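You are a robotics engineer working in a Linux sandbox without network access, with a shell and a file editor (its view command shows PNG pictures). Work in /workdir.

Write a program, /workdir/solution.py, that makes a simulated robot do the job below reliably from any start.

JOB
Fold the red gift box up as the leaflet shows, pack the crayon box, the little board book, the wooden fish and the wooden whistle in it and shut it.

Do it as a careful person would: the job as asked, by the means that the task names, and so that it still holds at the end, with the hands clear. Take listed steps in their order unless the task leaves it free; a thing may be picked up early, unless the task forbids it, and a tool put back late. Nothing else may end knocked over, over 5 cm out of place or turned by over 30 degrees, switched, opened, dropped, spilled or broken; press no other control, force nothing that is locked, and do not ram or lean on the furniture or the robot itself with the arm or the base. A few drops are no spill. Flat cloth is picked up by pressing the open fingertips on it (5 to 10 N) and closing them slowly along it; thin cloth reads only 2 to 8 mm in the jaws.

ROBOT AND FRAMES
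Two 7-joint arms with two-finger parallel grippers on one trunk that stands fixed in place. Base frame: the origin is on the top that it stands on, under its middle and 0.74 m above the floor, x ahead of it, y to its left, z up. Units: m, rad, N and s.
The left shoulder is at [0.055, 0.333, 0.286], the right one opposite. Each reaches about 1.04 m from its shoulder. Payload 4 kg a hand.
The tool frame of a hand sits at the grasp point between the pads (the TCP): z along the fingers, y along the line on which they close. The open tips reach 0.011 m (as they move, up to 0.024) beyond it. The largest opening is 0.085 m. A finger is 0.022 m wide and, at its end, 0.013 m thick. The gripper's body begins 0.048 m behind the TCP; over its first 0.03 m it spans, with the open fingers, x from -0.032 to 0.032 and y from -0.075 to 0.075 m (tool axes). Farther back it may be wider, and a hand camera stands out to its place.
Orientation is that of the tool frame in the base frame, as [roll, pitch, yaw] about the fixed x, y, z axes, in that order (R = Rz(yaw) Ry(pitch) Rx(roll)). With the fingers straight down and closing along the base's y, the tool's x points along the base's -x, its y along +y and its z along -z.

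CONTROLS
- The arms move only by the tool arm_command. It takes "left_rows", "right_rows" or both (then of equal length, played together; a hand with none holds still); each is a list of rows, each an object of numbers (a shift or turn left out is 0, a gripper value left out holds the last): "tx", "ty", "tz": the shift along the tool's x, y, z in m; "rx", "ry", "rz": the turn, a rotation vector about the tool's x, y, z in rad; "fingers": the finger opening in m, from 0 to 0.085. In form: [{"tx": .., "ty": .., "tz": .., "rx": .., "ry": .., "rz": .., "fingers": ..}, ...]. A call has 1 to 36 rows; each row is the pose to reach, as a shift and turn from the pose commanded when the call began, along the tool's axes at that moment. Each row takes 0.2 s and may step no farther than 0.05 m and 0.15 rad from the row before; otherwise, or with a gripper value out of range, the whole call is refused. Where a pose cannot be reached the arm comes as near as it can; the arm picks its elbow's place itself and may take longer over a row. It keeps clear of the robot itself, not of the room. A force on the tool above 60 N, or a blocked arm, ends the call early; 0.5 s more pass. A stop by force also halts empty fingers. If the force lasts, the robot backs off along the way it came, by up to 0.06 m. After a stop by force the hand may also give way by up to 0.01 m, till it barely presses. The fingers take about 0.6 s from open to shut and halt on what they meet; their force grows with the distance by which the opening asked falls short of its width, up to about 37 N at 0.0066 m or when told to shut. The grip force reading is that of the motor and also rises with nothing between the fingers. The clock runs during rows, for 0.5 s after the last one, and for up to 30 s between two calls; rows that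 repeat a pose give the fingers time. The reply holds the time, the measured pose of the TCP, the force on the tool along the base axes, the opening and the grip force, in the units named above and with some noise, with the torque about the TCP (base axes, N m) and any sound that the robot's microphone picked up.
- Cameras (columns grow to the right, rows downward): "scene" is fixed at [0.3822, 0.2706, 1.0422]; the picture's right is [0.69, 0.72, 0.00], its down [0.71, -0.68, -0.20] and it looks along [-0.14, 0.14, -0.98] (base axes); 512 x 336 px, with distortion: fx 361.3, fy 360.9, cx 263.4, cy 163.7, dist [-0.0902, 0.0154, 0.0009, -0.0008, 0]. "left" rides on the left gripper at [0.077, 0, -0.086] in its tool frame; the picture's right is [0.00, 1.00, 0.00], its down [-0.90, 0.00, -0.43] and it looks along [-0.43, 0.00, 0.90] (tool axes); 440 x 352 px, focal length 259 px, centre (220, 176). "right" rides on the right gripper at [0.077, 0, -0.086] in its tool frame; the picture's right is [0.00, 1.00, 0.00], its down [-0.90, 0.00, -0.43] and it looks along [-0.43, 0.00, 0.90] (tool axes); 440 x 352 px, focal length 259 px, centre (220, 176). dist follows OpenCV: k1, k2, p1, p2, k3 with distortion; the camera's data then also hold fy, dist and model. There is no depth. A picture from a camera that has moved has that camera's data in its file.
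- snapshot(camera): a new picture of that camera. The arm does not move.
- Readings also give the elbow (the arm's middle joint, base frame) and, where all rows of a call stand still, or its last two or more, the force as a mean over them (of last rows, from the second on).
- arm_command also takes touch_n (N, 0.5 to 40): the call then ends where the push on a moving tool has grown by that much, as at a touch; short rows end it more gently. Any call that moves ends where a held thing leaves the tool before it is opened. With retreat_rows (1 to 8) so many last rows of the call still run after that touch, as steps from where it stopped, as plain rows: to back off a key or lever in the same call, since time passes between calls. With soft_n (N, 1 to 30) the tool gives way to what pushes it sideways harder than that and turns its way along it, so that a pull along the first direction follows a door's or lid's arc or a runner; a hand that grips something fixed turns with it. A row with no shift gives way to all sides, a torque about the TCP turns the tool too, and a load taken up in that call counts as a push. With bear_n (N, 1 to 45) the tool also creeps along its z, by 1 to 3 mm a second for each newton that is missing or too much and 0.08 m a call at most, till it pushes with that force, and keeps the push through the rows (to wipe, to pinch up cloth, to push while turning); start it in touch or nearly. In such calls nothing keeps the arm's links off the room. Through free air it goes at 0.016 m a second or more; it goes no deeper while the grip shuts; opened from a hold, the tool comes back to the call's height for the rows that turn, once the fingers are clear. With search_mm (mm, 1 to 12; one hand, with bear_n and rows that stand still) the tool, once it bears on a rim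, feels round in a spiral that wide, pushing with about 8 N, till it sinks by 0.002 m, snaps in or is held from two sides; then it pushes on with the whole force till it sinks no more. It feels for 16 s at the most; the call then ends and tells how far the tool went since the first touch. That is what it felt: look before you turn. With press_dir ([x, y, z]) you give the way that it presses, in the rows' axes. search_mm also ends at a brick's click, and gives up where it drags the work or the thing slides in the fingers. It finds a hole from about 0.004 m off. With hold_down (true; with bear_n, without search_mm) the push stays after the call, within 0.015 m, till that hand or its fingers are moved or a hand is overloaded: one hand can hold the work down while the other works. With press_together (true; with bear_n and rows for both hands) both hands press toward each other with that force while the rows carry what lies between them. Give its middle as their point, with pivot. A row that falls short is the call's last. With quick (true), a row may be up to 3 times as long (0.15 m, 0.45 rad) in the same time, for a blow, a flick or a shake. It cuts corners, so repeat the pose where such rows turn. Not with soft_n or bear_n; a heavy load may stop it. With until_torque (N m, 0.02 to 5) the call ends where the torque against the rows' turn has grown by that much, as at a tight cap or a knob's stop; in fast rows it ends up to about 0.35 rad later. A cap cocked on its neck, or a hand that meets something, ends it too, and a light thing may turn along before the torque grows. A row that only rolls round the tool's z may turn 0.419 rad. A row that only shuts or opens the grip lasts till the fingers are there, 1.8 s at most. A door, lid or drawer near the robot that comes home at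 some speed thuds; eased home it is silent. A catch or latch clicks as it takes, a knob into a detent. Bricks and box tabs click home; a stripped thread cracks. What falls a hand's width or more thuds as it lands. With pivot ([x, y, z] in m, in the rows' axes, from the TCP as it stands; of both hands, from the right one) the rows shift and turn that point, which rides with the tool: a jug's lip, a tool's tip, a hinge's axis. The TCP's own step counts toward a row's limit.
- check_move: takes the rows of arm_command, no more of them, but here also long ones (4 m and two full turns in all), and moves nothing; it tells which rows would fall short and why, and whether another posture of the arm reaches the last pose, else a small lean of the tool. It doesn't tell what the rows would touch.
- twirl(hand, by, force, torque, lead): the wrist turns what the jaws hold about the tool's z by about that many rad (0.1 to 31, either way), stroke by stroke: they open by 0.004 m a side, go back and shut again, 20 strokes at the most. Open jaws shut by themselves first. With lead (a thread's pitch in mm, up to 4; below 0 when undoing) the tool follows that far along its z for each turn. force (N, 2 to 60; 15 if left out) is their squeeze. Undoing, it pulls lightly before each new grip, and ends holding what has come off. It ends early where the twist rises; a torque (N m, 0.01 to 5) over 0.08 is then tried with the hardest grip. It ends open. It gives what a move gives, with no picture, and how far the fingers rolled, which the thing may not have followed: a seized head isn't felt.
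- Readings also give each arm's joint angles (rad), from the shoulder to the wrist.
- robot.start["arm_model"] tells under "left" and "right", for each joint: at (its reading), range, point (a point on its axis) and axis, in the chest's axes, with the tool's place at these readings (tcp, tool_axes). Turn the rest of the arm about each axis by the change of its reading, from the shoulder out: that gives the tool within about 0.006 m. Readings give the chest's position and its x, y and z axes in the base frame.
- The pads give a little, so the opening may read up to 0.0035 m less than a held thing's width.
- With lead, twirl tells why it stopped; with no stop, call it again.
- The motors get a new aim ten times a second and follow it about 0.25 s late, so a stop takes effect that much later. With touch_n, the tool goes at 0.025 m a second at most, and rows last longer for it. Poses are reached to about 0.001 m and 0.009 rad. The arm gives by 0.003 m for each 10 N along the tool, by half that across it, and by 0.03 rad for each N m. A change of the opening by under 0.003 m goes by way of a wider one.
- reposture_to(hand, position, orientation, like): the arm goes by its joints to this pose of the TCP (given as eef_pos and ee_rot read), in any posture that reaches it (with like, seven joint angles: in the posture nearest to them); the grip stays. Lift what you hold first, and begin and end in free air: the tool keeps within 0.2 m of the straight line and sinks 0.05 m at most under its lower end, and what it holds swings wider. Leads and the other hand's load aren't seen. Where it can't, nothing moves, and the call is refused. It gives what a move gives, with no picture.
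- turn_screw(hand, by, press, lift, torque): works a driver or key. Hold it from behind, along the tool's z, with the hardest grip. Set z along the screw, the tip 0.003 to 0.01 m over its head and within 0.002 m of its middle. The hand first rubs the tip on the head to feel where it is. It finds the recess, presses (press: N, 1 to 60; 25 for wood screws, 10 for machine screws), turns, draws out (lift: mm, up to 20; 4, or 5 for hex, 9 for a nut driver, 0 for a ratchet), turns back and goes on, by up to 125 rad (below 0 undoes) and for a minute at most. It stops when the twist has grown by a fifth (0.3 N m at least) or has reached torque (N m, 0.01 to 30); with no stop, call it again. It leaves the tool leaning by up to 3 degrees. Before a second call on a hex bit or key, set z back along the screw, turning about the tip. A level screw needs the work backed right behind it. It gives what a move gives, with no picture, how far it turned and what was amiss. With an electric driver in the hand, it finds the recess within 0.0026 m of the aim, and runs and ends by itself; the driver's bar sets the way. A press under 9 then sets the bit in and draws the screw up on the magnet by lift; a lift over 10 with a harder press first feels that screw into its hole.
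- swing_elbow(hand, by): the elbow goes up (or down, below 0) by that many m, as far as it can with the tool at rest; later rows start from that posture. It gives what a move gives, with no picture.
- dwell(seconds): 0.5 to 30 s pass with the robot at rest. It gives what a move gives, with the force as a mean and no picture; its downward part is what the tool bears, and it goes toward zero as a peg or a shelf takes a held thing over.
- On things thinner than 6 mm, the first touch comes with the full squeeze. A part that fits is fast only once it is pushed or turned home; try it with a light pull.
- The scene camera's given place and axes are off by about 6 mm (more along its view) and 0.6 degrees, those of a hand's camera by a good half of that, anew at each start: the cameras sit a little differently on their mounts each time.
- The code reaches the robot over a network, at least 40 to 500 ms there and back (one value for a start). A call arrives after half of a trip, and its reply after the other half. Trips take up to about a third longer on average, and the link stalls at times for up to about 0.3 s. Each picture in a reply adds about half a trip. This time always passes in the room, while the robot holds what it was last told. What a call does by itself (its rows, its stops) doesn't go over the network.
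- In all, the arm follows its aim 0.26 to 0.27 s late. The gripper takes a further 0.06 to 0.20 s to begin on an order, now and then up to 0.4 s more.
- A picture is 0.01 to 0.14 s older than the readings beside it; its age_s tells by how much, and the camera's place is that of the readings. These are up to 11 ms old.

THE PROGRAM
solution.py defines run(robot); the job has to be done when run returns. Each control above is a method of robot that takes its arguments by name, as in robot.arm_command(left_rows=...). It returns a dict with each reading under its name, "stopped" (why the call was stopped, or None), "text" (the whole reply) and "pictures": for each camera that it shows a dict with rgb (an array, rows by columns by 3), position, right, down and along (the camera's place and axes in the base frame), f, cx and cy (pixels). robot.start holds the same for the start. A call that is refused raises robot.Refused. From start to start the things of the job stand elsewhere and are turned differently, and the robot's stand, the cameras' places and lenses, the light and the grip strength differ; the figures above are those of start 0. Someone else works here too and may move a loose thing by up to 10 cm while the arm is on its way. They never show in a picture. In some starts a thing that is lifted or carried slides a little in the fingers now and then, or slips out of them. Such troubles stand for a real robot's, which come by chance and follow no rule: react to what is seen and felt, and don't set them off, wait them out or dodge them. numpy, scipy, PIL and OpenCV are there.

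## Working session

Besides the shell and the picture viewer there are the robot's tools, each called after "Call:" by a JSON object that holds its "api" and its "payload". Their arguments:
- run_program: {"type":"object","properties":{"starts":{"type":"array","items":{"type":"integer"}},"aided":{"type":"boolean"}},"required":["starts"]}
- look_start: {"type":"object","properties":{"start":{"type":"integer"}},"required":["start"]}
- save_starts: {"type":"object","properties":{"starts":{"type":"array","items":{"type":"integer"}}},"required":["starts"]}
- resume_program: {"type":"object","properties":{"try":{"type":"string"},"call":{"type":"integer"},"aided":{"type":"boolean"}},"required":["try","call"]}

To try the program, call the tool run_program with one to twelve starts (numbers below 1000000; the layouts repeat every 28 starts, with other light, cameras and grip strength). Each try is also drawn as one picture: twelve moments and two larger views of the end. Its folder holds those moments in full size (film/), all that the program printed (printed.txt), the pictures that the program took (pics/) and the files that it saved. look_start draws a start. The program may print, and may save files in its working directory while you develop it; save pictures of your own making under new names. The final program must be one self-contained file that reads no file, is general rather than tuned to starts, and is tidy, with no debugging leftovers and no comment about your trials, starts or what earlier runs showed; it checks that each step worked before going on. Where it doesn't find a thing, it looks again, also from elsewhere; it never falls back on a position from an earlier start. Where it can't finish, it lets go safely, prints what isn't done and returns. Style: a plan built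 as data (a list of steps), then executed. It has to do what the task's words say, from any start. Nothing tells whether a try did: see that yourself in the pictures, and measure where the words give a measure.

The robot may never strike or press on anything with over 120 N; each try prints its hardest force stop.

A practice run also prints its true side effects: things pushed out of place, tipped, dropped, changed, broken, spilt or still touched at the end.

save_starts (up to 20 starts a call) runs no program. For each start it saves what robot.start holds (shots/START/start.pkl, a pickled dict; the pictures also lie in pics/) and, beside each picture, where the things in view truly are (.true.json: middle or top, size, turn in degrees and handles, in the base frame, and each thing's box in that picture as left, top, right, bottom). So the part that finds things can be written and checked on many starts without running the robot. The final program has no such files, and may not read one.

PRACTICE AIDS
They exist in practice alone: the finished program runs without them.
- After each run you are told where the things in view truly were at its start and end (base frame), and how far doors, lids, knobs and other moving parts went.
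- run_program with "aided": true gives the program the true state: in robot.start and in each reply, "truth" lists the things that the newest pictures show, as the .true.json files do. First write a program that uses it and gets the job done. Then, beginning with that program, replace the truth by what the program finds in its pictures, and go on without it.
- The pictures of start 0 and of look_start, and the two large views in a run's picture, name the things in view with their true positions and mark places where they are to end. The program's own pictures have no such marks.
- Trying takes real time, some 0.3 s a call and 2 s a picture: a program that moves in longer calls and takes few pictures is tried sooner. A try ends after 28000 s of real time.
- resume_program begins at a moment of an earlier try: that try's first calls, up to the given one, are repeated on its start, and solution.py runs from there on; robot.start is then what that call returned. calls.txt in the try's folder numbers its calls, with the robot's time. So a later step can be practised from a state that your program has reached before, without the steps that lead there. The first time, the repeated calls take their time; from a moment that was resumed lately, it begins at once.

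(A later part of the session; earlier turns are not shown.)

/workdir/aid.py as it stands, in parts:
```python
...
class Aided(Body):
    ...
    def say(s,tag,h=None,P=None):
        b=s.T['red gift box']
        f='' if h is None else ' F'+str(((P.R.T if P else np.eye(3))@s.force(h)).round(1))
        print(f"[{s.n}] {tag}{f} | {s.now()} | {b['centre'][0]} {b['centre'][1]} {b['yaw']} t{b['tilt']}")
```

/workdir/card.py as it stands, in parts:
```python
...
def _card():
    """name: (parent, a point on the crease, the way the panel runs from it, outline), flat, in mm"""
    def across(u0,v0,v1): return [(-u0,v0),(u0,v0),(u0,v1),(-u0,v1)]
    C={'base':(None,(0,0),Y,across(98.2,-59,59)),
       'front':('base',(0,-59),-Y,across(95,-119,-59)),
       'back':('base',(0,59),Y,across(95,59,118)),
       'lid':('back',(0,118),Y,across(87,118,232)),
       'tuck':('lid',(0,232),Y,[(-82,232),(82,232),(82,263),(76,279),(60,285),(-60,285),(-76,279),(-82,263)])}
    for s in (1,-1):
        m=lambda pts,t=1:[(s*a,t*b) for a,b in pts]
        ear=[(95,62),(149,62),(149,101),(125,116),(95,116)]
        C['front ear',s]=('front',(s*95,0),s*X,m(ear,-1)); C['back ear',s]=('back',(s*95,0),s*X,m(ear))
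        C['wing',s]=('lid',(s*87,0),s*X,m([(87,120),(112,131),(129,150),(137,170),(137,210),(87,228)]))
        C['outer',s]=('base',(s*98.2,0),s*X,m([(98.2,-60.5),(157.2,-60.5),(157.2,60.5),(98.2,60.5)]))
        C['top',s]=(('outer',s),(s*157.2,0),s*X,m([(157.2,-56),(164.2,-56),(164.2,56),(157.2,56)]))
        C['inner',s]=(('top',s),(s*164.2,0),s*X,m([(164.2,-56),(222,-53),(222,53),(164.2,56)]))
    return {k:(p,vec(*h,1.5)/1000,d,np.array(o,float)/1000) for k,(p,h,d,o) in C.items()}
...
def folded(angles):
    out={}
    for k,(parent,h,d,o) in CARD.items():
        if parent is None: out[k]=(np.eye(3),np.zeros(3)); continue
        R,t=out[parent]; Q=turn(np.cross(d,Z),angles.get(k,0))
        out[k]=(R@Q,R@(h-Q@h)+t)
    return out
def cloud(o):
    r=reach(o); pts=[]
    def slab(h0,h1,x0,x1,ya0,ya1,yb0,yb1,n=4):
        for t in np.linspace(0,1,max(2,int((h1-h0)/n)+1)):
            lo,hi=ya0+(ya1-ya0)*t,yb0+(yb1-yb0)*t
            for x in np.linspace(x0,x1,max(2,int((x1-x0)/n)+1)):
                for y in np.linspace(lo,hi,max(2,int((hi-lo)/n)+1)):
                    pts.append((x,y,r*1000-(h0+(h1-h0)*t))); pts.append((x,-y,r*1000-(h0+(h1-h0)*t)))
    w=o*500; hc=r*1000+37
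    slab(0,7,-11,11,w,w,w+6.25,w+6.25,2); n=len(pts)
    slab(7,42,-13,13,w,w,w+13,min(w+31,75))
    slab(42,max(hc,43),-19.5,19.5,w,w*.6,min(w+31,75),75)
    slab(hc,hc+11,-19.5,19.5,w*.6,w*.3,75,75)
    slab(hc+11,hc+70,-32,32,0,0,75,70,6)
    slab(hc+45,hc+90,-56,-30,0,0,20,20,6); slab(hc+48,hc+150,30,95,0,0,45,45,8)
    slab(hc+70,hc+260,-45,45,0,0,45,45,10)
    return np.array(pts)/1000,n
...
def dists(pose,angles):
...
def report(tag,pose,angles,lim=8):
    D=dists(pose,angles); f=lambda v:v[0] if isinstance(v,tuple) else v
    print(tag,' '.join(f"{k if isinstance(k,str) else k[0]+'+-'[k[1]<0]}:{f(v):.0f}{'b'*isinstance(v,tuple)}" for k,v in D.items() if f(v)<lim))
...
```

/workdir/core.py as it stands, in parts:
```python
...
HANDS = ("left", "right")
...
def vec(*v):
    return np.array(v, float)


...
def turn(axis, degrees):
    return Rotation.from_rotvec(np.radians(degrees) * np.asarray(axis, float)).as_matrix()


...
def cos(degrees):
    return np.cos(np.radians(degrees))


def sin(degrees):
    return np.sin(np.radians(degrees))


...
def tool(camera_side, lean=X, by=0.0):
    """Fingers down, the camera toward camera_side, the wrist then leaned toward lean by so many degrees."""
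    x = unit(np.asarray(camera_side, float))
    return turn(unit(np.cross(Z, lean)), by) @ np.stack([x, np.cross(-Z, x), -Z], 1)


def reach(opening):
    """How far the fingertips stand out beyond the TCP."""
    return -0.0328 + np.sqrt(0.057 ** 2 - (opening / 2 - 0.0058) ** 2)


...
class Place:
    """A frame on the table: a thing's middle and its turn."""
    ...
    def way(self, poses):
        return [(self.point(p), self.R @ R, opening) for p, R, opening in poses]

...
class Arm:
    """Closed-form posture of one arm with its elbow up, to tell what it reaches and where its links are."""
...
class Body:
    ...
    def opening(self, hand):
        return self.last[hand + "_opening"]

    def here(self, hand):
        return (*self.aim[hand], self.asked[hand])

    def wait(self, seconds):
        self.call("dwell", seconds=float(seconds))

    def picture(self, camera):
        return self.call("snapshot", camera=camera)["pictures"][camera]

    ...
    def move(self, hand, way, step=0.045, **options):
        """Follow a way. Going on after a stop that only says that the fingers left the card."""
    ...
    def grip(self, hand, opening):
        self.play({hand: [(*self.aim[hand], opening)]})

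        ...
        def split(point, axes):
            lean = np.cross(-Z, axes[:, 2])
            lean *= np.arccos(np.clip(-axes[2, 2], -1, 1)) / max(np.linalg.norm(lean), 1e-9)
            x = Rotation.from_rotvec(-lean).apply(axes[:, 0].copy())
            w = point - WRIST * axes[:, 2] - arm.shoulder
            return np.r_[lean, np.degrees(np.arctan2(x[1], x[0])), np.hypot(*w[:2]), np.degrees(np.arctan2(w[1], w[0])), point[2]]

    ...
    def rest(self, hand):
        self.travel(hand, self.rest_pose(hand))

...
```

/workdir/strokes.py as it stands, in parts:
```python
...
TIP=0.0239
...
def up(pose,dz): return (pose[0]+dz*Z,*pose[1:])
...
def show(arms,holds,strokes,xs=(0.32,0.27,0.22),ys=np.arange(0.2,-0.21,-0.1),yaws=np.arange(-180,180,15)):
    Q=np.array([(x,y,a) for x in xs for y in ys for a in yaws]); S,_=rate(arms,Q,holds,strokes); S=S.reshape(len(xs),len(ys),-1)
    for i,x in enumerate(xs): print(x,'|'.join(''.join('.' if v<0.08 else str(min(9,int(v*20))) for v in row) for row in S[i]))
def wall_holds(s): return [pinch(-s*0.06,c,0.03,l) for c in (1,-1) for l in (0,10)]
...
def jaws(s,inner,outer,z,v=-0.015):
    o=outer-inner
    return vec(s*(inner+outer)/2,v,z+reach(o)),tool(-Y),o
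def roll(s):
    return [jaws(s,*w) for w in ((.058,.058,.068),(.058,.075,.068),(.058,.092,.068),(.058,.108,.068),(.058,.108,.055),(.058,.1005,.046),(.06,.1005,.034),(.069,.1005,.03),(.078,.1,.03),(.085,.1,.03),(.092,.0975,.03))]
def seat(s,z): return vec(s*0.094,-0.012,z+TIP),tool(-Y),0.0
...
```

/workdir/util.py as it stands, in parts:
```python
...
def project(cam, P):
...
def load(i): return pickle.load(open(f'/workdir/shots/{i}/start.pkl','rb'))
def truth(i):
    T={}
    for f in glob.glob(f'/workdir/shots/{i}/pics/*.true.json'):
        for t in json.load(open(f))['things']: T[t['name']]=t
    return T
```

```bash
cd /workdir && ls runs | tail -12 && ls runs/031_start24 runs/031_start24/pics runs/031_start24/film && cat runs/031_start24/printed.txt && ls v | head -80 && tail -30 runs/031_start24/calls.txt | cut -c1-200
```

```text
020_start24
021_start24
022_start24
023_start24
024_start24
025_start24
026_start24
027_start24
028_start24
029_start24
030_start24
031_start24
runs/031_start24:
calls.txt
film
film.png
pics
printed.txt
solution.py

runs/031_start24/film:
00_378s.png
01_399s.png
02_399s.png
03_426s.png
04_426s.png
05_452s.png
06_452s.png
07_476s.png
08_476s.png
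09_497s.png
10_497s.png
11_497s.png

runs/031_start24/pics:
184_right.json
184_right.png
211_left.json
211_left.png
227_scene.json
227_scene.png
[3] seat F[0.9 1.  9.6] | lwt=76 rfe=89 liw=103 low=90 lfe=90 fw=90 lbe=90 rbe=90 | 0.311 -0.159 150.0 t0
SOUND heard: click, click
[4] seat F[ 1.8  1.  17.6] | lwt=81 rfe=89 liw=99 low=90 lfe=90 fw=90 lbe=90 rbe=90 | 0.311 -0.159 150.0 t1
[5] seat F[ 2.3  2.5 24. ] | lwt=83 rfe=89 liw=96 low=90 lfe=90 fw=90 lbe=90 rbe=90 | 0.311 -0.159 151.0 t1
[6] free F[ 1.1  1.1 -1. ] | rfe=89 lwt=84 fw=90 liw=96 low=90 lfe=90 lbe=90 rbe=90 | 0.31 -0.159 150.0 t0
side [0.2061] right 3 1
[20] pinch F[0.9 0.2 6.4] | lfe=90 fw=90 liw=96 lwt=84 low=90 lbe=90 bw=84 l=6 rfe=89 | 0.312 -0.161 90.0 t0
[23] edge 0.1211 0.0002 F[-0.5  0.5 -0.1] | lfe=90 fw=90 liw=96 lwt=84 low=90 lbe=90 bw=84 rfe=89 | 0.312 -0.162 90.0 t0
[25] up F[-0.1 -0.4  1. ] | riw=11 rwt=71 fw=90 liw=96 lwt=84 low=90 row=90 rbe=90 l=6 | 0.312 -0.162 90.0 t0
[27] o=0.0171 g=31 F[-4.3 -0.3  2.3] | rwt=87 riw=78 row=89 rbe=89 fw=90 liw=96 lwt=84 low=90 bw=85 | 0.312 -0.16 90.0 t0
[28] slid 0.0302 F[ 7.3  7.7 51.8] | rwt=84 riw=82 row=90 rbe=90 fw=90 liw=96 lwt=84 low=90 bw=85 | 0.312 -0.16 90.0 t0
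[30] free F[-0.1  0.6  0.7] | riw=46 fw=90 liw=96 lwt=84 low=90 rwt=47 row=50 rbe=88 l=6 | 0.312 -0.162 90.0 t0
[33] seat F[-0.2 -0.   7.5] | riw=58 rwt=62 fw=90 liw=96 row=47 lwt=84 low=90 rbe=92 l=6 | 0.312 -0.162 90.0 t0
[34] seat F[-0.5  1.5 14.3] | riw=59 rwt=61 fw=90 liw=96 row=48 lwt=84 rbe=92 low=90 l=6 | 0.312 -0.162 90.0 t0
[35] seat F[ 2.8  2.3 21.7] | riw=62 rwt=59 fw=90 liw=96 row=48 lwt=84 rbe=93 low=90 l=6 | 0.312 -0.162 90.0 t0
[36] free F[-0.4  0.8  0.4] | riw=46 fw=90 liw=96 lwt=84 low=90 rwt=48 row=48 rbe=90 l=6 | 0.312 -0.162 90.0 t0
[40] rest | lwt=84 tf=1 low=90 liw=96 l=6 fw=90 | 0.312 -0.162 90.0 t0
a.png
b.png
fing.pkl
m0.png
m1.png
m2.png
outl.py
outline.pkl
td.png
157 433.6 s arm_command
158 434.9 s arm_command
159 437.8 s arm_command
160 439.1 s arm_command
161 440.1 s arm_command
162 446.0 s arm_command
163 446.9 s arm_command
164 451.5 s arm_command
165 452.7 s arm_command
166 453.6 s arm_command
167 458.4 s arm_command
168 460.2 s arm_command
169 462.7 s arm_command
170 467.1 s arm_command
171 467.2 s snapshot
172 472.8 s arm_command
173 473.9 s dwell
174 476.4 s arm_command
175 477.8 s arm_command
176 479.0 s arm_command
177 480.4 s arm_command
178 481.3 s arm_command
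179 482.6 s arm_command
180 483.7 s arm_command
181 484.8 s arm_command
182 485.6 s arm_command
183 490.5 s arm_command
184 491.8 s arm_command
185 496.4 s arm_command
186 496.5 s snapshot
```

```bash
cd /workdir && cat runs/021_start24/solution.py; echo ------; cat runs/024_start24/solution.py; echo -----; cat runs/024_start24/printed.txt; cat util.py
```

```text
import sys; sys.path.insert(0,'/workdir')
from aid import *
TIP=0.0239
def corner(point,R,toward):
    """TCP pose with the shut tips' edge that faces `toward` at point"""
    s=np.sign(R[:,0]@toward)
    return point-R@vec(s*0.011,0,TIP),R,0.0
def run(robot):
    b=Aided(robot)
    P=b.place(); print(P)
    u=0.035
    for h in HANDS: b.rest(h)
    b.picture('scene')
    R=tool(-Y,Y,25); hold=(vec(u,0.03,0.003+0.011*sin(25))-R@vec(0,0,reach(0.06)),R,0.06)
    R=tool(Y,Y,25); hold2=(vec(u,0.03,0.003+0.011*sin(25))-R@vec(0,0,reach(0.06)),R,0.06)
    def at(s,z,lean=0): return corner(vec(u,-0.059-s,z),tool(-Y,-Y,lean),Y)
    for h in HANDS: print(h,[round(float(b.arm[h].slack(*arrays(P.way([w])))),2) for w in (hold,hold2,at(.06,0))])
    H,L='left','right'
    hp=P.way([hold2])[0]
    b.travel(H,(hp[0]+0.02*Z,*hp[1:])); b.press(H,hp,38); b.say('held',H,P)
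    b.travel(L,P.way([at(0.064,0.012)])[0])
    print(b.move(L,P.way([at(0.064,-0.01)]),step=0.002,touch_n=3), P.local(b.pose(L)[0]))
    z0=b.pose(L)[0][2]-TIP+0.0003
    b.move(L,P.way([at(0.0485,z0)]),step=0.004); b.say('push',L,P)
    for a in (5,10,20,35):
        b.move(L,P.way([at(0.0485*cos(a),z0+0.06*sin(a))]),step=0.004); b.say(a,L,P)
    for s,z in ((0.03,0.038),(0.015,0.043),(0.0015,0.047)):
        b.move(L,P.way([at(s,z,8*(s<0.01))]),step=0.006); b.say(s,L,P)
    def arc(a): return at(0.047*cos(a)+0.0015*sin(a),0.0015+0.047*sin(a)-0.0015*cos(a),np.interp(a,[90,150],[8,20]))
    b.move(L,P.way([arc(a) for a in range(100,151,10)])); b.say('over',L,P)
    b.wait(25); b.say('held',L,P)
    b.move(L,P.way([arc(a) for a in range(140,89,-10)]+[at(0.015,0.05),at(0.015,0.1)])); b.say('free',L,P)
------
import sys; sys.path.insert(0,'/workdir')
from aid import *
from strokes import *
def go(b,P,way,hands=HANDS,tag=''):
    sl,i,h=best(b,P,[way],hands); print(tag,h,'slack %.2f'%sl); return h
def run(robot):
    b=Aided(robot)
    P=Place(0.2695,-0.1392,-90)
    H,L='left','right'; sd=-1
    hold=[pad(vec(sd*0.185,0.0,0.003+0.011*sin(15)),tool(c*X,sd*X,15),0.06) for c in (1,-1)]
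    sl,i,_=best(b,P,[[w] for w in hold],[H]); print('hold',sl,i)
    hp=P.way([hold[i]])[0]
    b.travel(H,up(hp,0.02)); b.press(H,hp,30); b.say('held',H,P)
    def at(s,z,lean=0,u=sd*0.05): return corner(vec(u,0.059+s,z),tool(Y,Y,lean),-Y)
    r=0.226
    b.travel(L,P.way([at(r+0.008,0.015)])[0])
    st=b.move(L,P.way([at(r+0.008,-0.008)]),step=0.004,touch_n=3)
    z0=b.pose(L)[0][2]-TIP+0.0003
    b.move(L,P.way([at(q*cos(k),z0*cos(k)+q*sin(k),np.interp(k,[0,40,70],[0,10,35])) for k,q in ((k,r-np.interp(k,[0,20,70],[0.003,0.005,0.005])) for k in range(0,71,5))]),step=0.02); b.say(70,L,P)
    b.move(L,P.way([at(0.2*cos(a),0.2*sin(a),np.interp(a,[70,120],[35,10])) for a in range(70,121,10)])); b.say(120,L,P)
    def arc(r,a): return at(r*cos(a)+0.0015*sin(a),0.0015+r*sin(a)-0.0015*cos(a),10,0)
    b.move(L,P.way([arc(0.1,116),arc(0.048,116)])); b.say('slid',L,P)
    b.move(L,P.way([arc(0.048,a) for a in (126,136,144,150)])); b.say('over',L,P)
    b.wait(25); b.say('held',L,P)
    b.move(L,P.way([arc(0.048,a) for a in (140,125,110)]+[at(0.03,0.05,25,0),at(0.08,0.08,25,0)])); b.say('free',L,P)
    b.rest(L); b.move(H,[up(b.here(H),0.02)]); b.rest(H); b.picture('scene'); b.say('rest')
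    for s,Q in ((1,(0.31,-0.16,90)),(-1,(0.31,-0.16,150))):
        P=relocate(b,P,Q)
        H,L,hp,ways=choose(b,P,ears(s),'ears')
        b.travel(H,hp); b.grip(H,0.0)
        for way in ways:
            b.travel(L,shift(way[0],P.R@vec(s*0.03,0,0.01)))
            b.move(L,way); b.say('over',L,P); b.wait(10)
            b.move(L,way[:6:-1]+[shift(way[7],P.R@vec(s*0.03,0,0.02))]); b.say('free',L,P)
        b.rest(L); b.grip(H,0.03); b.rest(H); b.picture('scene'); b.say('rest')
-----
hold 0.08963911050027382 1
[4] held F[-3.5 -1.2 28. ] | lfe=-10 fw=86 rfe=-10 | 0.27 -0.139 -90.0 t0
[8] 70 F[ 0.1  0.8 -0.7] | liw=1 low=-1 tf=5 lfe=-10 l=22 fw=86 | 0.269 -0.139 -90.0 t0
[9] 120 F[0.2 0.2 0.8] | liw=1 lwt=-1 tf=3 lfe=-10 l=18 fw=86 | 0.269 -0.139 -90.0 t0
[10] slid F[1.5 2.  2.9] | liw=1 lwt=-1 bw=113 l=8 lfe=-10 fw=86 | 0.269 -0.139 -90.0 t0
[11] over F[ 2.2  7.4 13.9] | liw=1 bw=140 lwt=-1 l=8 lbe=-4 lfe=-10 fw=86 rbe=-4 | 0.269 -0.139 -90.0 t0
[12] held F[0.8 5.  7.3] | liw=1 bw=145 lwt=-1 l=8 lbe=-21 lfe=-10 fw=86 rbe=-21 | 0.269 -0.139 -90.0 t0
[13] free F[0.6 0.4 0.1] | liw=1 lwt=-1 lfe=-10 lbe=-9 l=8 bw=87 tf=1 | 0.269 -0.139 -90.0 t0
[18] rest | rbe=-9 tf=1 rfe=-10 l=8 | 0.269 -0.139 -90.0 t0
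ears score 0.17 right 3 [0 0]
[30] over F[ 0.7 -0.1  0. ] | rbe=149 lfe=-10 fw=90 bw=81 l=7 rfe=-10 | 0.309 -0.159 90.0 t0
[32] free F[ 0.8 -0.2  0.7] | lfe=-10 rbe=89 fw=90 rfe=-10 lwt=-1 | 0.31 -0.159 90.0 t0
[34] over F[ 0.2  1.3 -0.3] | rfe=154 lfe=-10 fw=90 rbe=89 bw=79 lwt=-1 | 0.31 -0.159 90.0 t0
[36] free F[ 0.4 -0.4 -0.8] | lfe=-10 fw=90 rfe=91 rbe=88 lwt=-1 | 0.31 -0.159 90.0 t0
[40] rest | lwt=-1 lfe=-10 tf=1 lbe=-9 l=7 | 0.31 -0.159 90.0 t0
ears score 0.21 left 1 [0 0]
[52] over F[ 0.2 -0.1  0.8] | lbe=146 rfe=91 fw=90 bw=81 lfe=-10 rbe=88 l=7 | 0.308 -0.158 150.0 t0
[54] free F[-0.5 -0.2  0.1] | rfe=91 fw=90 lbe=87 lwt=-1 lfe=-10 rbe=88 | 0.308 -0.158 150.0 t0
[56] over F[-0.3  1.3  0.1] | lfe=148 rfe=91 fw=90 lbe=87 rbe=88 lwt=-1 bw=77 | 0.309 -0.158 150.0 t0
[58] free F[-0.4  0.7 -0.6] | rfe=91 fw=90 lfe=88 lwt=-1 lbe=87 rbe=88 | 0.308 -0.158 150.0 t0
[64] rest | tf=1 l=7 lbe=87 bw=77 lwt=-1 lfe=88 | 0.309 -0.158 150.0 t0
import numpy as np, cv2, pickle, json, glob
def project(cam, P):
    P=np.asarray(P,float)
    d=P-np.asarray(cam['position'])
    z=d@np.asarray(cam['along']); zz=np.where(z>1e-4,z,np.nan)
    x=d@np.asarray(cam['right'])/zz; y=d@np.asarray(cam['down'])/zz
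    if 'dist' in cam:
        k1,k2,p1,p2,k3=cam['dist']
        r2=x*x+y*y; r2=np.where(r2<1.6,r2,np.nan)
        s=1+k1*r2+k2*r2*r2+k3*r2**3
        x,y=x*s+2*p1*x*y+p2*(r2+2*x*x), y*s+p1*(r2+2*y*y)+2*p2*x*y
    return np.stack([cam['f']*x+cam['cx'], cam.get('fy',cam['f'])*y+cam['cy']],-1)
def topdown(cam,x0,x1,y0,y1,res,z=0.0):
    xs=np.arange(x1,x0,-res); ys=np.arange(y1,y0,-res)
    X,Y=np.meshgrid(xs,ys,indexing='ij')
    uv=np.nan_to_num(project(cam,np.stack([X,Y,np.full_like(X,z)],-1)),nan=-10).astype(np.float32)
    return cv2.remap(np.ascontiguousarray(cam['rgb']),uv[...,0],uv[...,1],cv2.INTER_CUBIC)
def load(i): return pickle.load(open(f'/workdir/shots/{i}/start.pkl','rb'))
def truth(i):
    T={}
    for f in glob.glob(f'/workdir/shots/{i}/pics/*.true.json'):
        for t in json.load(open(f))['things']: T[t['name']]=t
    return T
```

View /workdir/runs/031_start24/film.png

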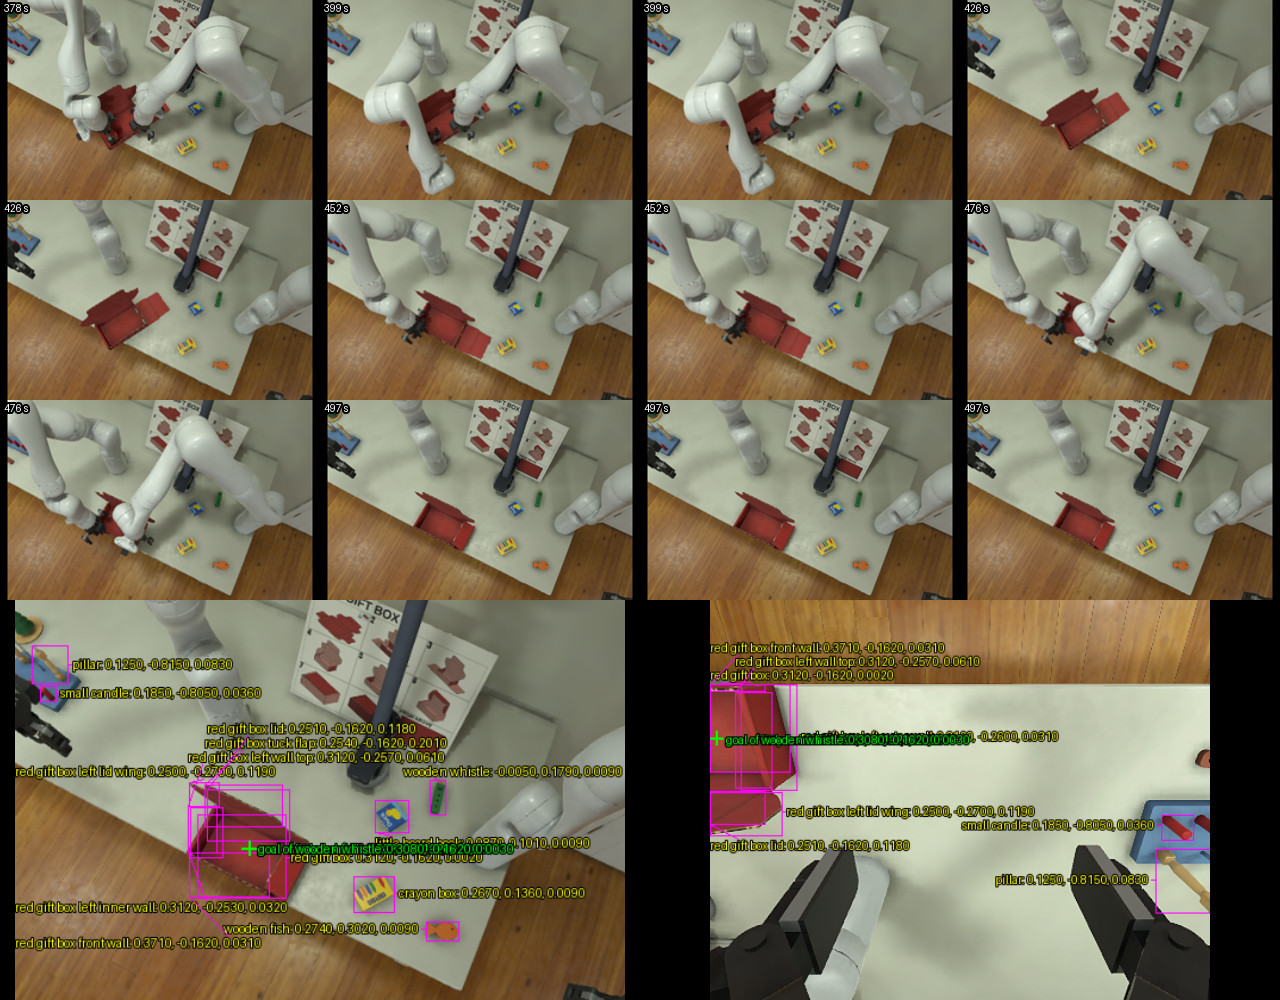

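View /workdir/runs/031_start24/pics/211_left.png

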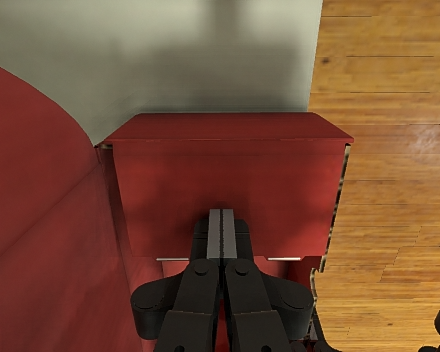

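```bash
cd /workdir && cat > solution.py <<'E'
import sys; sys.path.insert(0,'/workdir')
from aid import *
from strokes import *
def press(b,L,P,s):
    b.move(L,P.way([seat(s,0.09)])); b.move(L,P.way([seat(s,0.066)]))
    for z in (0.057,0.052):
        b.move(L,P.way([seat(s,z)]),step=0.003); b.say('seat',L,P)
    b.move(L,P.way([seat(s,0.09)])); b.say('free',L,P)
def run(robot):
    b=Aided(robot); P=Place(0.31,-0.16,90); s=1; L='left'; H='right'
    b.asked[H]=0.0; b.asked[L]=0.0
    def rep(t): b.say('%s o=%.4f g=%.0f'%(t,b.opening(L),b.last[L+'_finger_force']),L,P)
    b.move(L,P.way(roll(s)[:5]),step=0.01); rep('a')
    for w in ((.058,.1005,.046),(.06,.1005,.034),(.064,.1005,.022),(.07,.1005,.014),(.077,.1,.012),(.084,.1,.012),(.0945,.0955,.012)):
        b.move(L,P.way([jaws(s,*w)]),step=0.005); rep(str(w))
    b.wait(3); rep('w')
    b.move(L,P.way([jaws(s,.0915,.0985,.012)])); rep('light')
    b.move(L,P.way([jaws(s,.0915,.0985,.003)]),step=0.003); rep('slid')
    b.move(L,P.way([jaws(s,.08,.11,.012)])); rep('open'); b.move(L,[up(b.here(L),0.07)]); b.say('free',L,P)
    press(b,L,P,s)
    b.rest(L); b.grip(H,0.03); b.rest(H); b.picture('scene'); b.say('rest')
E
```

```text
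(no output)
```

Call:
{"api": "resume_program", "payload": {"try": "031_start24", "call": 171, "aided": true}}

```text
start 24: the program ran to its end; ended at 507 s after 23 calls; force stops 0; side effects: none; picture: runs/032_start24/film.png
truly, at the start (base frame, m): red gift box middle [0.237, -0.106, 0.002], turned 101.0 degrees; crayon box middle [0.267, 0.136, 0.009], turned -35.0 degrees; red gift box inside top [0.234, -0.107, 0.003], turned 101.0 degrees; little board book middle [0.087, 0.101, 0.009], turned -121.0 degrees; wooden fish middle [0.274, 0.302, 0.009], turned 110.0 degrees; wooden whistle middle [-0.005, 0.179, 0.009], turned -171.0 degrees; red gift box front wall middle [0.324, -0.089, 0.002], turned to 0.0 degrees (shut 90.0, open 0.0); red gift box left front ear middle [0.347, -0.207, 0.002], turned to -0.0 degrees (shut 90.0, open 0.0); red gift box right front ear middle [0.299, 0.03, 0.002], turned to -0.0 degrees (shut 90.0, open 0.0); red gift box left outer wall middle [0.263, -0.231, 0.002], turned to -0.0 degrees (shut 90.0, open 0.0); red gift box left wall top middle [0.269, -0.264, 0.002], turned to 0.0 degrees (shut 90.0, open 0.0); red gift box right outer wall middle [0.212, 0.02, 0.002], turned to -0.0 degrees (shut 90.0, open 0.0); red gift box left inner wall middle [0.276, -0.295, 0.002], turned to 0.0 degrees (shut 90.0, open 0.0); red gift box right wall top middle [0.206, 0.052, 0.002], turned to -0.0 degrees (shut 90.0, open 0.0); red gift box back wall middle [0.151, -0.123, 0.002], turned to -0.0 degrees (shut 90.0, open 0.0); red gift box right inner wall middle [0.199, 0.083, 0.002], turned to 0.0 degrees (shut 90.0, open 0.0)
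truly, at the end (base frame, m): red gift box middle [0.312, -0.163, 0.002], turned 90.0 degrees; crayon box middle [0.267, 0.136, 0.009], turned -35.0 degrees; red gift box inside top [0.308, -0.163, 0.003], turned 90.0 degrees; little board book middle [0.087, 0.101, 0.009], turned -121.0 degrees; wooden fish middle [0.274, 0.302, 0.009], turned 110.0 degrees; wooden whistle middle [-0.005, 0.179, 0.009], turned -171.0 degrees; red gift box left lid wing middle [0.251, -0.271, 0.119], turned to 0.1 degrees (shut 90.0, open 0.0); red gift box left wall top middle [0.312, -0.258, 0.061], turned to 83.6 degrees (shut 90.0, open 0.0); red gift box tuck flap middle [0.254, -0.163, 0.201], turned to 0.7 degrees (shut 90.0, open 0.0); red gift box left outer wall middle [0.312, -0.261, 0.031], turned to 89.5 degrees (shut 90.0, open 0.0); red gift box left inner wall middle [0.312, -0.254, 0.032], turned to 95.6 degrees (shut 90.0, open 0.0); red gift box lid middle [0.251, -0.163, 0.118], turned to 6.4 degrees (shut 90.0, open 0.0); small candle middle [0.185, -0.805, 0.036], turned 90.0 degrees; red gift box front wall middle [0.371, -0.163, 0.031], turned to 90.2 degrees (shut 90.0, open 0.0); pillar middle [0.125, -0.815, 0.083], turned 90.0 degrees
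truly, parts that move: red gift box front wall turns from 90 (shut) to 0 (open) degrees: 0 at the start, 0 to 90.3 on the way, 90.2 at the end; red gift box left front ear turns from 90 (shut) to 0 (open) degrees: -0 at the start, -0 to 89.5 on the way, 89.5 at the end; red gift box right front ear turns from 90 (shut) to 0 (open) degrees: -0 at the start, -0 to 90 on the way, 90 at the end; red gift box left outer wall turns from 90 (shut) to 0 (open) degrees: -0 at the start, -0 to 89.7 on the way, 89.5 at the end; red gift box left wall top turns from 90 (shut) to 0 (open) degrees: 0 at the start, 0 to 83.7 on the way, 83.6 at the end; red gift box right outer wall turns from 90 (shut) to 0 (open) degrees: -0 at the start, -0 to 90.4 on the way, 89.6 at the end; red gift box left inner wall turns from 90 (shut) to 0 (open) degrees: 0 at the start, 0 to 105.4 on the way, 95.6 at the end; red gift box right wall top turns from 90 (shut) to 0 (open) degrees: -0 at the start, -0 to 97.4 on the way, 81 at the end
[1] a o=0.0502 g=2 F[-1.5  1.2  4.7] | rwt=85 riw=20 row=84 fw=90 liw=96 rbe=92 lwt=84 low=90 l=6 | 0.313 -0.162 90.0 t0
[2] (0.058, 0.1005, 0.046) o=0.0425 g=0 F[-0.3  1.1  3.7] | rwt=77 riw=39 row=89 rbe=98 fw=90 liw=96 lwt=84 low=90 bw=85 | 0.312 -0.162 90.0 t0
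[3] (0.06, 0.1005, 0.034) o=0.0409 g=1 F[ 0.2 -0.2  2.1] | rwt=95 riw=36 row=89 rbe=89 fw=90 liw=96 lwt=84 low=90 bw=85 | 0.312 -0.163 90.0 t0
[4] (0.064, 0.1005, 0.022) o=0.0371 g=0 F[-0.1  0.3  2. ] | riw=50 rwt=97 row=89 rbe=89 fw=90 liw=96 lwt=84 low=90 bw=86 | 0.312 -0.163 90.0 t0
[5] (0.07, 0.1005, 0.014) o=0.0301 g=1 F[-0.4  0.4  2.1] | riw=60 row=89 rwt=97 rbe=89 fw=90 liw=96 lwt=84 low=90 bw=86 | 0.312 -0.163 90.0 t0
[6] (0.077, 0.1, 0.012) o=0.0254 g=8 F[-5.6  0.5  1.5] | riw=65 row=89 rwt=96 rbe=89 fw=90 liw=96 lwt=84 low=90 bw=86 | 0.312 -0.161 90.0 t0
[7] (0.084, 0.1, 0.012) o=0.0180 g=8 F[-4.  -0.5  6.3] | riw=92 row=89 rwt=77 rbe=89 fw=90 liw=96 lwt=84 low=90 bw=86 | 0.313 -0.161 90.0 t0
[8] (0.0945, 0.0955, 0.012) o=0.0091 g=27 F[-3.6 -1.1  5.8] | riw=110 row=90 rwt=70 rbe=90 fw=90 liw=96 lwt=84 low=90 bw=86 | 0.312 -0.162 90.0 t0
[9] w o=0.0091 g=26 F[-3.6  0.1  5.1] | riw=109 row=90 rwt=71 rbe=90 fw=90 liw=96 lwt=84 low=90 bw=86 | 0.312 -0.162 90.0 t0
[10] light o=0.0097 g=9 F[-3.6 -0.3  5.4] | riw=109 row=90 rwt=71 rbe=90 fw=90 liw=96 lwt=84 low=90 bw=86 | 0.312 -0.162 90.0 t0
SOUND heard: click, click
[11] slid o=0.0097 g=9 F[-1.4  0.8 13. ] | riw=99 row=90 rwt=81 rbe=90 fw=90 liw=96 lwt=84 low=90 bw=86 | 0.312 -0.162 90.0 t0
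[12] open o=0.0298 g=0 F[-1.2 -0.2  0.6] | row=90 riw=98 rwt=81 rbe=90 fw=90 liw=96 lwt=84 low=90 bw=86 | 0.312 -0.163 90.0 t0
[13] free F[-0.   0.3 -0.8] | rwt=81 fw=90 liw=96 lwt=84 low=90 riw=98 row=90 rbe=90 l=6 | 0.312 -0.163 90.0 t0
[16] seat F[ 0.8 -0.1  7.7] | rwt=81 riw=98 row=90 fw=90 liw=96 lwt=84 rbe=90 low=90 l=6 | 0.312 -0.163 90.0 t0
[17] seat F[ 3.7  3.4 17.4] | rwt=81 riw=98 row=90 fw=90 liw=96 lwt=84 rbe=90 low=90 l=6 | 0.312 -0.163 90.0 t0
[18] free F[-0.4  0.4 -0.8] | rwt=81 fw=90 liw=96 lwt=84 low=90 riw=98 row=90 rbe=90 l=6 | 0.312 -0.162 90.0 t0
[23] rest | lwt=84 tf=1 low=90 liw=96 l=6 fw=90 | 0.312 -0.163 90.0 t0
```

```bash
cd /workdir
python -c "
from util import *
T=truth(24)
for k,t in T.items():
    if 'gift box ' not in k or 'inside' in k or 'goal' in k or 'lid' in k or 'tuck' in k: print(t)
import json,glob
for f in glob.glob('shots/24/pics/*.true.json'): print(f,[k for k in json.load(open(f)).keys()])
import numpy as np
S={}
for i in range(28):
    for k,t in truth(i).items():
        if k in('crayon box','little board book','wooden fish','wooden whistle','red gift box inside'): S.setdefault(k,set()).add(tuple(t['size']))
print(S)
"; tail -3 runs/032_start24/calls.txt
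```

```text
{'name': 'red gift box', 'centre': [0.237, -0.106, 0.002], 'size': [0.196, 0.118, 0.003], 'yaw': 101.0, 'tilt': 0, 'foot_top_z': [0.0, 0.003]}
{'name': 'crayon box', 'centre': [0.267, 0.136, 0.009], 'size': [0.078, 0.046, 0.017], 'yaw': -35.0, 'tilt': 0, 'foot_top_z': [0.0, 0.017]}
{'name': 'red gift box inside', 'top': [0.234, -0.107, 0.003], 'size': [0.152, 0.091], 'yaw': 101.0}
{'name': 'little board book', 'centre': [0.087, 0.101, 0.009], 'size': [0.054, 0.054, 0.017], 'yaw': -121.0, 'tilt': 0, 'foot_top_z': [0.0, 0.017]}
{'name': 'wooden fish', 'centre': [0.274, 0.302, 0.009], 'size': [0.066, 0.036, 0.017], 'yaw': 110.0, 'tilt': 0, 'foot_top_z': [0.0, 0.017]}
{'name': 'wooden whistle', 'centre': [-0.005, 0.179, 0.009], 'size': [0.082, 0.02, 0.017], 'yaw': -171.0, 'tilt': 0, 'foot_top_z': [0.0, 0.017]}
shots/24/pics/000_scene.true.json ['time_s', 'things']
shots/24/pics/000_right.true.json ['time_s', 'things']
shots/24/pics/000_left.true.json ['time_s', 'things']
{'crayon box': {(0.078, 0.046, 0.017)}, 'red gift box inside': {(0.152, 0.091)}, 'little board book': {(0.054, 0.054, 0.017)}, 'wooden fish': {(0.066, 0.036, 0.017)}, 'wooden whistle': {(0.082, 0.02, 0.017)}}
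192 502.6 s arm_command
193 507.1 s arm_command
194 507.3 s snapshot
```

```bash
cd /workdir && python -c "
import pickle,numpy as np
d=pickle.load(open('v/fing.pkl','rb')); print(type(d), d if len(str(d))<600 else str(d)[:600])
from PIL import Image
for f in 'a b m0 m1 m2 td'.split(): print(f,Image.open('v/'+f+'.png').size)
"; for r in runs/*; do echo $r $(ls $r/pics 2>/dev/null | wc -l) $(ls $r | grep -v -e calls -e film -e pics -e printed -e solution); done
```

```text
<class 'list'> [((array([ 0.5999, -0.1503,  0.3   ]), array([[ 0.60182707, -0.79861028, -0.00507969],
       [-0.79861078, -0.60184292,  0.00243273],
       [-0.00499998,  0.00259262, -0.99998414]])), {'position': array([0.4561, 0.0424, 0.3404]), 'right': array([ 0.7996,  0.6005, -0.0042]), 'down': array([0.0037, 0.0022, 1.    ]), 'along': array([ 6.005e-01, -7.996e-01, -5.000e-04]), 'f': 259.1, 'cx': 220.0, 'cy': 176.0, 'age_s': 0.089, 'rgb': array([[[157, 105,  47],
        [157, 105,  46],
        [159, 106,  46],
        ...,
        [144,  86,  26],
        [143,  84,  25],
        [143,  85,  27]],

  
a (920, 340)
b (1320, 352)
m0 (1536, 1344)
m1 (1536, 1344)
m2 (1536, 1344)
td (1600, 1575)
runs/003_start26 12
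runs/004_start5 16
runs/005_start0 8
runs/006_start0 6
runs/007_start24 10
runs/008_start24 6
runs/009_start24 16
runs/010_start24 8
runs/011_start24 8
runs/012_start24 8
runs/013_start24 8
runs/014_start24 28
runs/015_start24 10
runs/016_start24 10
runs/017_start24 10
runs/018_start24 4
runs/019_start24 2
runs/020_start24 6
runs/021_start24 8
runs/022_start24 0
runs/023_start24 6
runs/024_start24 8
runs/025_start24 6
runs/026_start24 8
runs/027_start24 4
runs/028_start24 4
runs/029_start24 2
runs/030_start24 4
runs/031_start24 6
runs/032_start24 4
```

```bash
cd /workdir && python -c "
import pickle,numpy as np,cv2
from util import *
d=pickle.load(open('v/fing.pkl','rb')); print(len(d))
tiles=[]
for e in d:
    (p,R),cam=e[0],e[1]
    print(len(e), np.round(R.T@(cam['position']-p),3), e[2:] )
    # view in the tool's y-z plane, 0.5 mm/px
    ys=np.arange(-0.09,0.09,0.0005); zs=np.arange(-0.15,0.03,0.0005)
    Yg,Zg=np.meshgrid(ys,zs)
    loc=R.T@(cam['position']-p)
    P=p+Yg[...,None]*R[:,1]+Zg[...,None]*R[:,2] if abs(loc[0])>abs(loc[1]) else p+Yg[...,None]*R[:,0]+Zg[...,None]*R[:,2]
    uv=np.nan_to_num(project(cam,P),nan=-10).astype(np.float32)
    im=cv2.remap(np.ascontiguousarray(cam['rgb']),uv[...,0],uv[...,1],cv2.INTER_CUBIC)
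    im=(255*(im/255.)**0.6).astype(np.uint8)
    for k in range(0,360,20): im[k,::3]=(0,255,0); im[::3,k]=(0,255,0)
    im[:,180]=(255,0,0); im[300]=(255,0,0)
    tiles.append(im)
while len(tiles)%3: tiles.append(0*tiles[0])
cv2.imwrite('v/a.png',np.vstack([np.hstack(tiles[i:i+3]) for i in range(0,len(tiles),3)])[...,::-1])
"
```

```text
4
2 [-0.241 -0.001 -0.039] ()
2 [-0.241 -0.001 -0.039] ()
2 [-0.001  0.24  -0.04 ] ()
2 [-0.001  0.24  -0.04 ] ()
```

View /workdir/v/a.png

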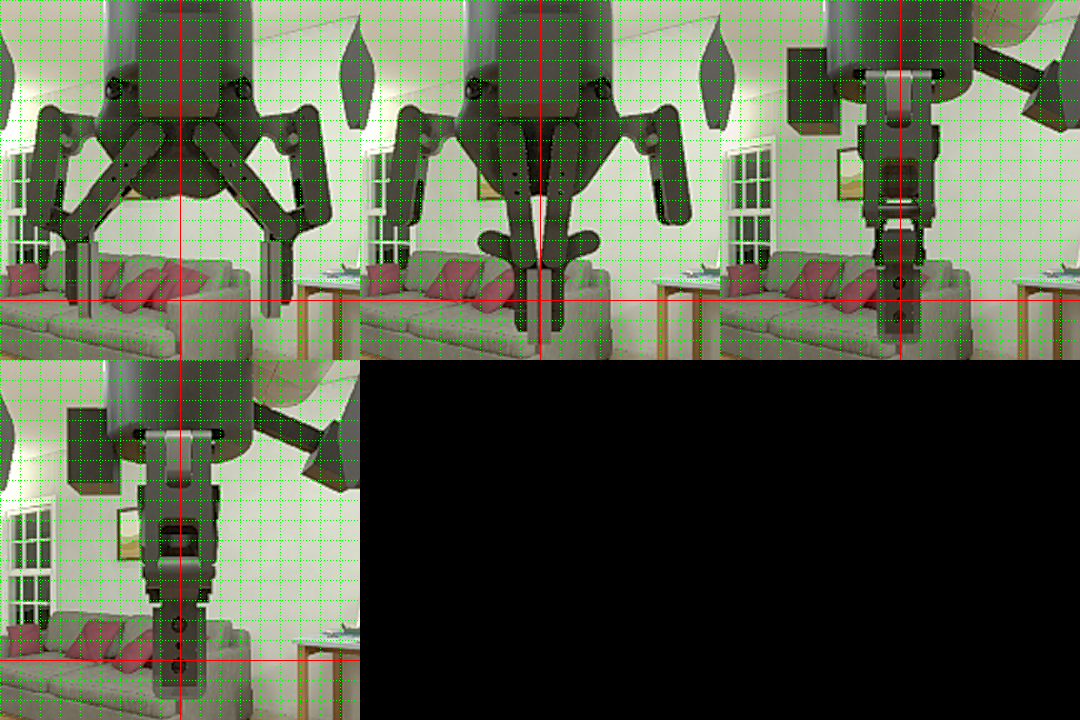

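```bash
cd /workdir
python - <<'E'
import re
s=open('card.py').read()
s=s.replace("slab(7,42,-13,13,w,w,w+13,min(w+31,75))","slab(7,42,-11,11,w,w,w+13,w+13); slab(44,57,-13,13,w,w,min(w+31,75),min(w+31,75))")
s=s.replace("slab(42,max(hc,43),-19.5,19.5,w,w*.6,min(w+31,75),75)","slab(42,max(hc,43),-19.5,19.5,w,w*.6,w+14,w*.6+16)")
s=s.replace("slab(hc,hc+11,-19.5,19.5,w*.6,w*.3,75,75)","slab(hc,hc+11,-19.5,19.5,w*.6,w*.3,w*.6+16,w*.3+20); slab(hc,hc+60,-19.5,19.5,60,56,75,70)")
s=s.replace("slab(hc+11,hc+70,-32,32,0,0,75,70,6)","slab(hc+13,hc+30,-20,20,0,0,22,36,5); slab(hc+30,hc+70,-32,32,0,0,36,42,6)")
s=s.replace("slab(hc+45,hc+90,-56,-30,0,0,20,20,6); slab(hc+48,hc+150,30,95,0,0,45,45,8)","slab(hc+45,hc+90,-56,-30,0,0,20,20,6); slab(hc+48,hc+150,45,95,0,0,25,45,8)")
s=s.replace("slab(hc+70,hc+260,-45,45,0,0,45,45,10)","slab(hc+70,hc+260,-40,40,0,0,40,40,10)")
open('card.py','w').write(s)
E
cat >> strokes.py <<'E'
LID_V,LID_Z=0.054,0.0605
def wing_at(s,r,v,z,opening,pitch=40):
    """open jaws from the side; the front pad's leading corner r beyond the wing's crease, v behind the lid, at height z"""
    R=tool(-s*X,s*X,pitch)
    return vec(s*(0.087+r),LID_V+v+opening/2,z)-R@vec(0.011,0,reach(opening)),R,opening
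def wing(s,last=0.009):
    return [wing_at(s,*w) for w in ((.036,.03,.1,.045),(.036,0,.1,.045),(.033,-.016,.1,.045),(.018,-.029,.105,.045),(.004,-.032,.125,.045),(-.008,-.031,.148,.04),(-.02,-.024,.15,.028),(-.024,-.015,.15,.017),(-.024,.0015-last,.15,last))]
def wings(s): return wall_holds(s),[[wing(s)]]
def lid_point(phi,r,tau=0,b=0,u=0):
    return vec(u,LID_V-r*sin(phi)-b*sin(phi+tau),LID_Z+r*cos(phi)+b*cos(phi+tau))
def twist_at(s,c,phi,tau,opening=0.0,depth=0.018,side=0):
    R=turn(X,phi+tau)@tool(c*X,s*X,side)
    return lid_point(phi,0.114,tau,depth,s*0.035)-R@vec(0,0,TIP),R,opening
def twist(s,c,side=0): return [twist_at(s,c,2-20*t,80*t,side=side) for t in np.linspace(0,1,9)]
def twists(s): return wall_holds(s),[[twist(s,c,sd) for c in (1,-1) for sd in (0,25)]]
def vblock(c,phi,tau,b,u=0,gap=0.0):
    """vertical jaws: the front tip on the tuck b from its crease, the rear one on the lid at the same height"""
    front=lid_point(phi,0.114,tau,b,u); r=min((front[2]-LID_Z)/cos(phi),0.114); rear=lid_point(phi,r)
    o=min(rear[1]-front[1]+0.003+gap,0.085)
    return vec(u,front[1]-0.0015+o/2,front[2]+0.0015+reach(o)),tool(c*X),o
E
cat > t1.py <<'E'
from strokes import *; from card import *; from util import *
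A={'front':90,'back':86,'lid':6}
for s in (1,-1): A.update({('front ear',s):90,('back ear',s):90,('outer',s):90,('top',s):90,('inner',s):90})
for w,a in zip(wing(1),(0,20,45,70,88,106,130,150,165)):
    report(a,w,{**A,('wing',1):a},12)
st=load(24); arms={h:Arm(st,h) for h in HANDS}
print('wing+'); show(arms,*wings(1))
print('twist+'); show(arms,*twists(1))
for phi,b in ((0,.035),(20,.035),(40,.035),(55,.032),(62,.028),(68,.02),(75,.01)):
    w=vblock(1,phi,112,b); print(phi,w[0].round(4),round(w[2],4)); report(phi,w,{**A,'lid':4+phi,'tuck':112,('wing',1):90,('wing',-1):90},10)
E
python t1.py
```

```text
0 wing+:8
20 wing+:-1
45 wing+:1
70 wing+:1
88 lid:6 wing+:1
106 lid:1 tuck:11 wing+:1
130 lid:-1 tuck:4 wing+:-1
150 lid:-1 tuck:2b wing+:-1
165 lid:-1 tuck:1b wing+:-1
wing+
0.32 ..............1232......|......11234.134442......|......46678345665.......|......59999612235.......|.....377774....133......
0.27 ...............11.......|.........13..2332.......|.......5567744453.......|......268764....2.......|......4654..............
0.22 ........................|..........13.222........|.......324345333........|.......321.2............|......21................
twist+
0.32 ............2555455553..|.........345642236553...|..3.......58884.256542..|2.........488862.56764.4|.........268522..45775..
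0.27 ............355564444...|..........3456333455....|..........26886135433...|.2........15785.235551..|.2........332.....243...
0.22 ............257532222...|..........1334453343....|...........347333422....|...........2344...23....|.2......................
0 [0.     0.0378 0.1858] 0.0355
0 lid:-0b tuck:-0
20 [0.     0.0063 0.1684] 0.0375
20 lid:-1 tuck:0b
40 [ 0.     -0.0145  0.1401] 0.0454
40 lid:-1 tuck:9
55 [ 0.     -0.0207  0.1162] 0.0547
55 lid:-1 tuck:9
62 [ 0.     -0.0219  0.1069] 0.0583
62 lid:-1 tuck:9
68 [ 0.     -0.0269  0.1051] 0.0525
68 lid:-1 tuck:9
75 [ 0.     -0.037   0.1041] 0.0388
75 lid:-1 tuck:8
```

```bash
cd /workdir && cat > t1.py <<'E'
from strokes import *; from card import *
A={'front':90,'back':86,'lid':72,'tuck':112}
F=folded(A); Q,t=F['tuck']; print(Q@vec(0,.232,.0015)+t,Q@vec(0,.285,.0015)+t, lid_point(68,.114),lid_point(68,.114,112,.053))
w=vblock(1,68,112,.02); print(w); pts,n=cloud(w[2]); W=pts@w[1].T+w[0]; print(W[:n].min(0),W[:n].max(0)); print(dists(w,A))
E
python t1.py
```

```text
[ 0.         -0.04258333  0.10306143] [ 0.         -0.04258333  0.05006143] [ 0.         -0.05169896  0.10320515] [ 0.         -0.05169896  0.05020515]
(array([ 0.        , -0.02694809,  0.10511006]), array([[ 1.,  0.,  0.],
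       [ 0., -1.,  0.],
       [ 0.,  0., -1.]]), np.float64(0.05250173706832595))
[-0.011      -0.05944896  0.08470515] [0.011      0.00555278 0.09170515]
{'table': np.float64(84.70515164941396), 'base': np.float64(81.70515164941396), 'front': np.float64(23.205151649413946), 'back': np.float64(58.38082211073699), 'lid': np.float64(-1.2679735311794729), 'tuck': np.float64(9.115631950903348), ('front ear', 1): np.float64(75.5), ('back ear', 1): np.float64(84.71523891641276), ('wing', 1): np.float64(68.42302335043549), ('outer', 1): np.float64(119.49716233473386), ('top', 1): np.float64(167.48185515468154), ('inner', 1): np.float64(173.62595372251732), ('front ear', -1): np.float64(75.5), ('back ear', -1): np.float64(84.71523891641276), ('wing', -1): np.float64(68.42302335043549), ('outer', -1): np.float64(119.49716233473386), ('top', -1): np.float64(167.48185515468154), ('inner', -1): np.float64(173.62595372251732)}
```

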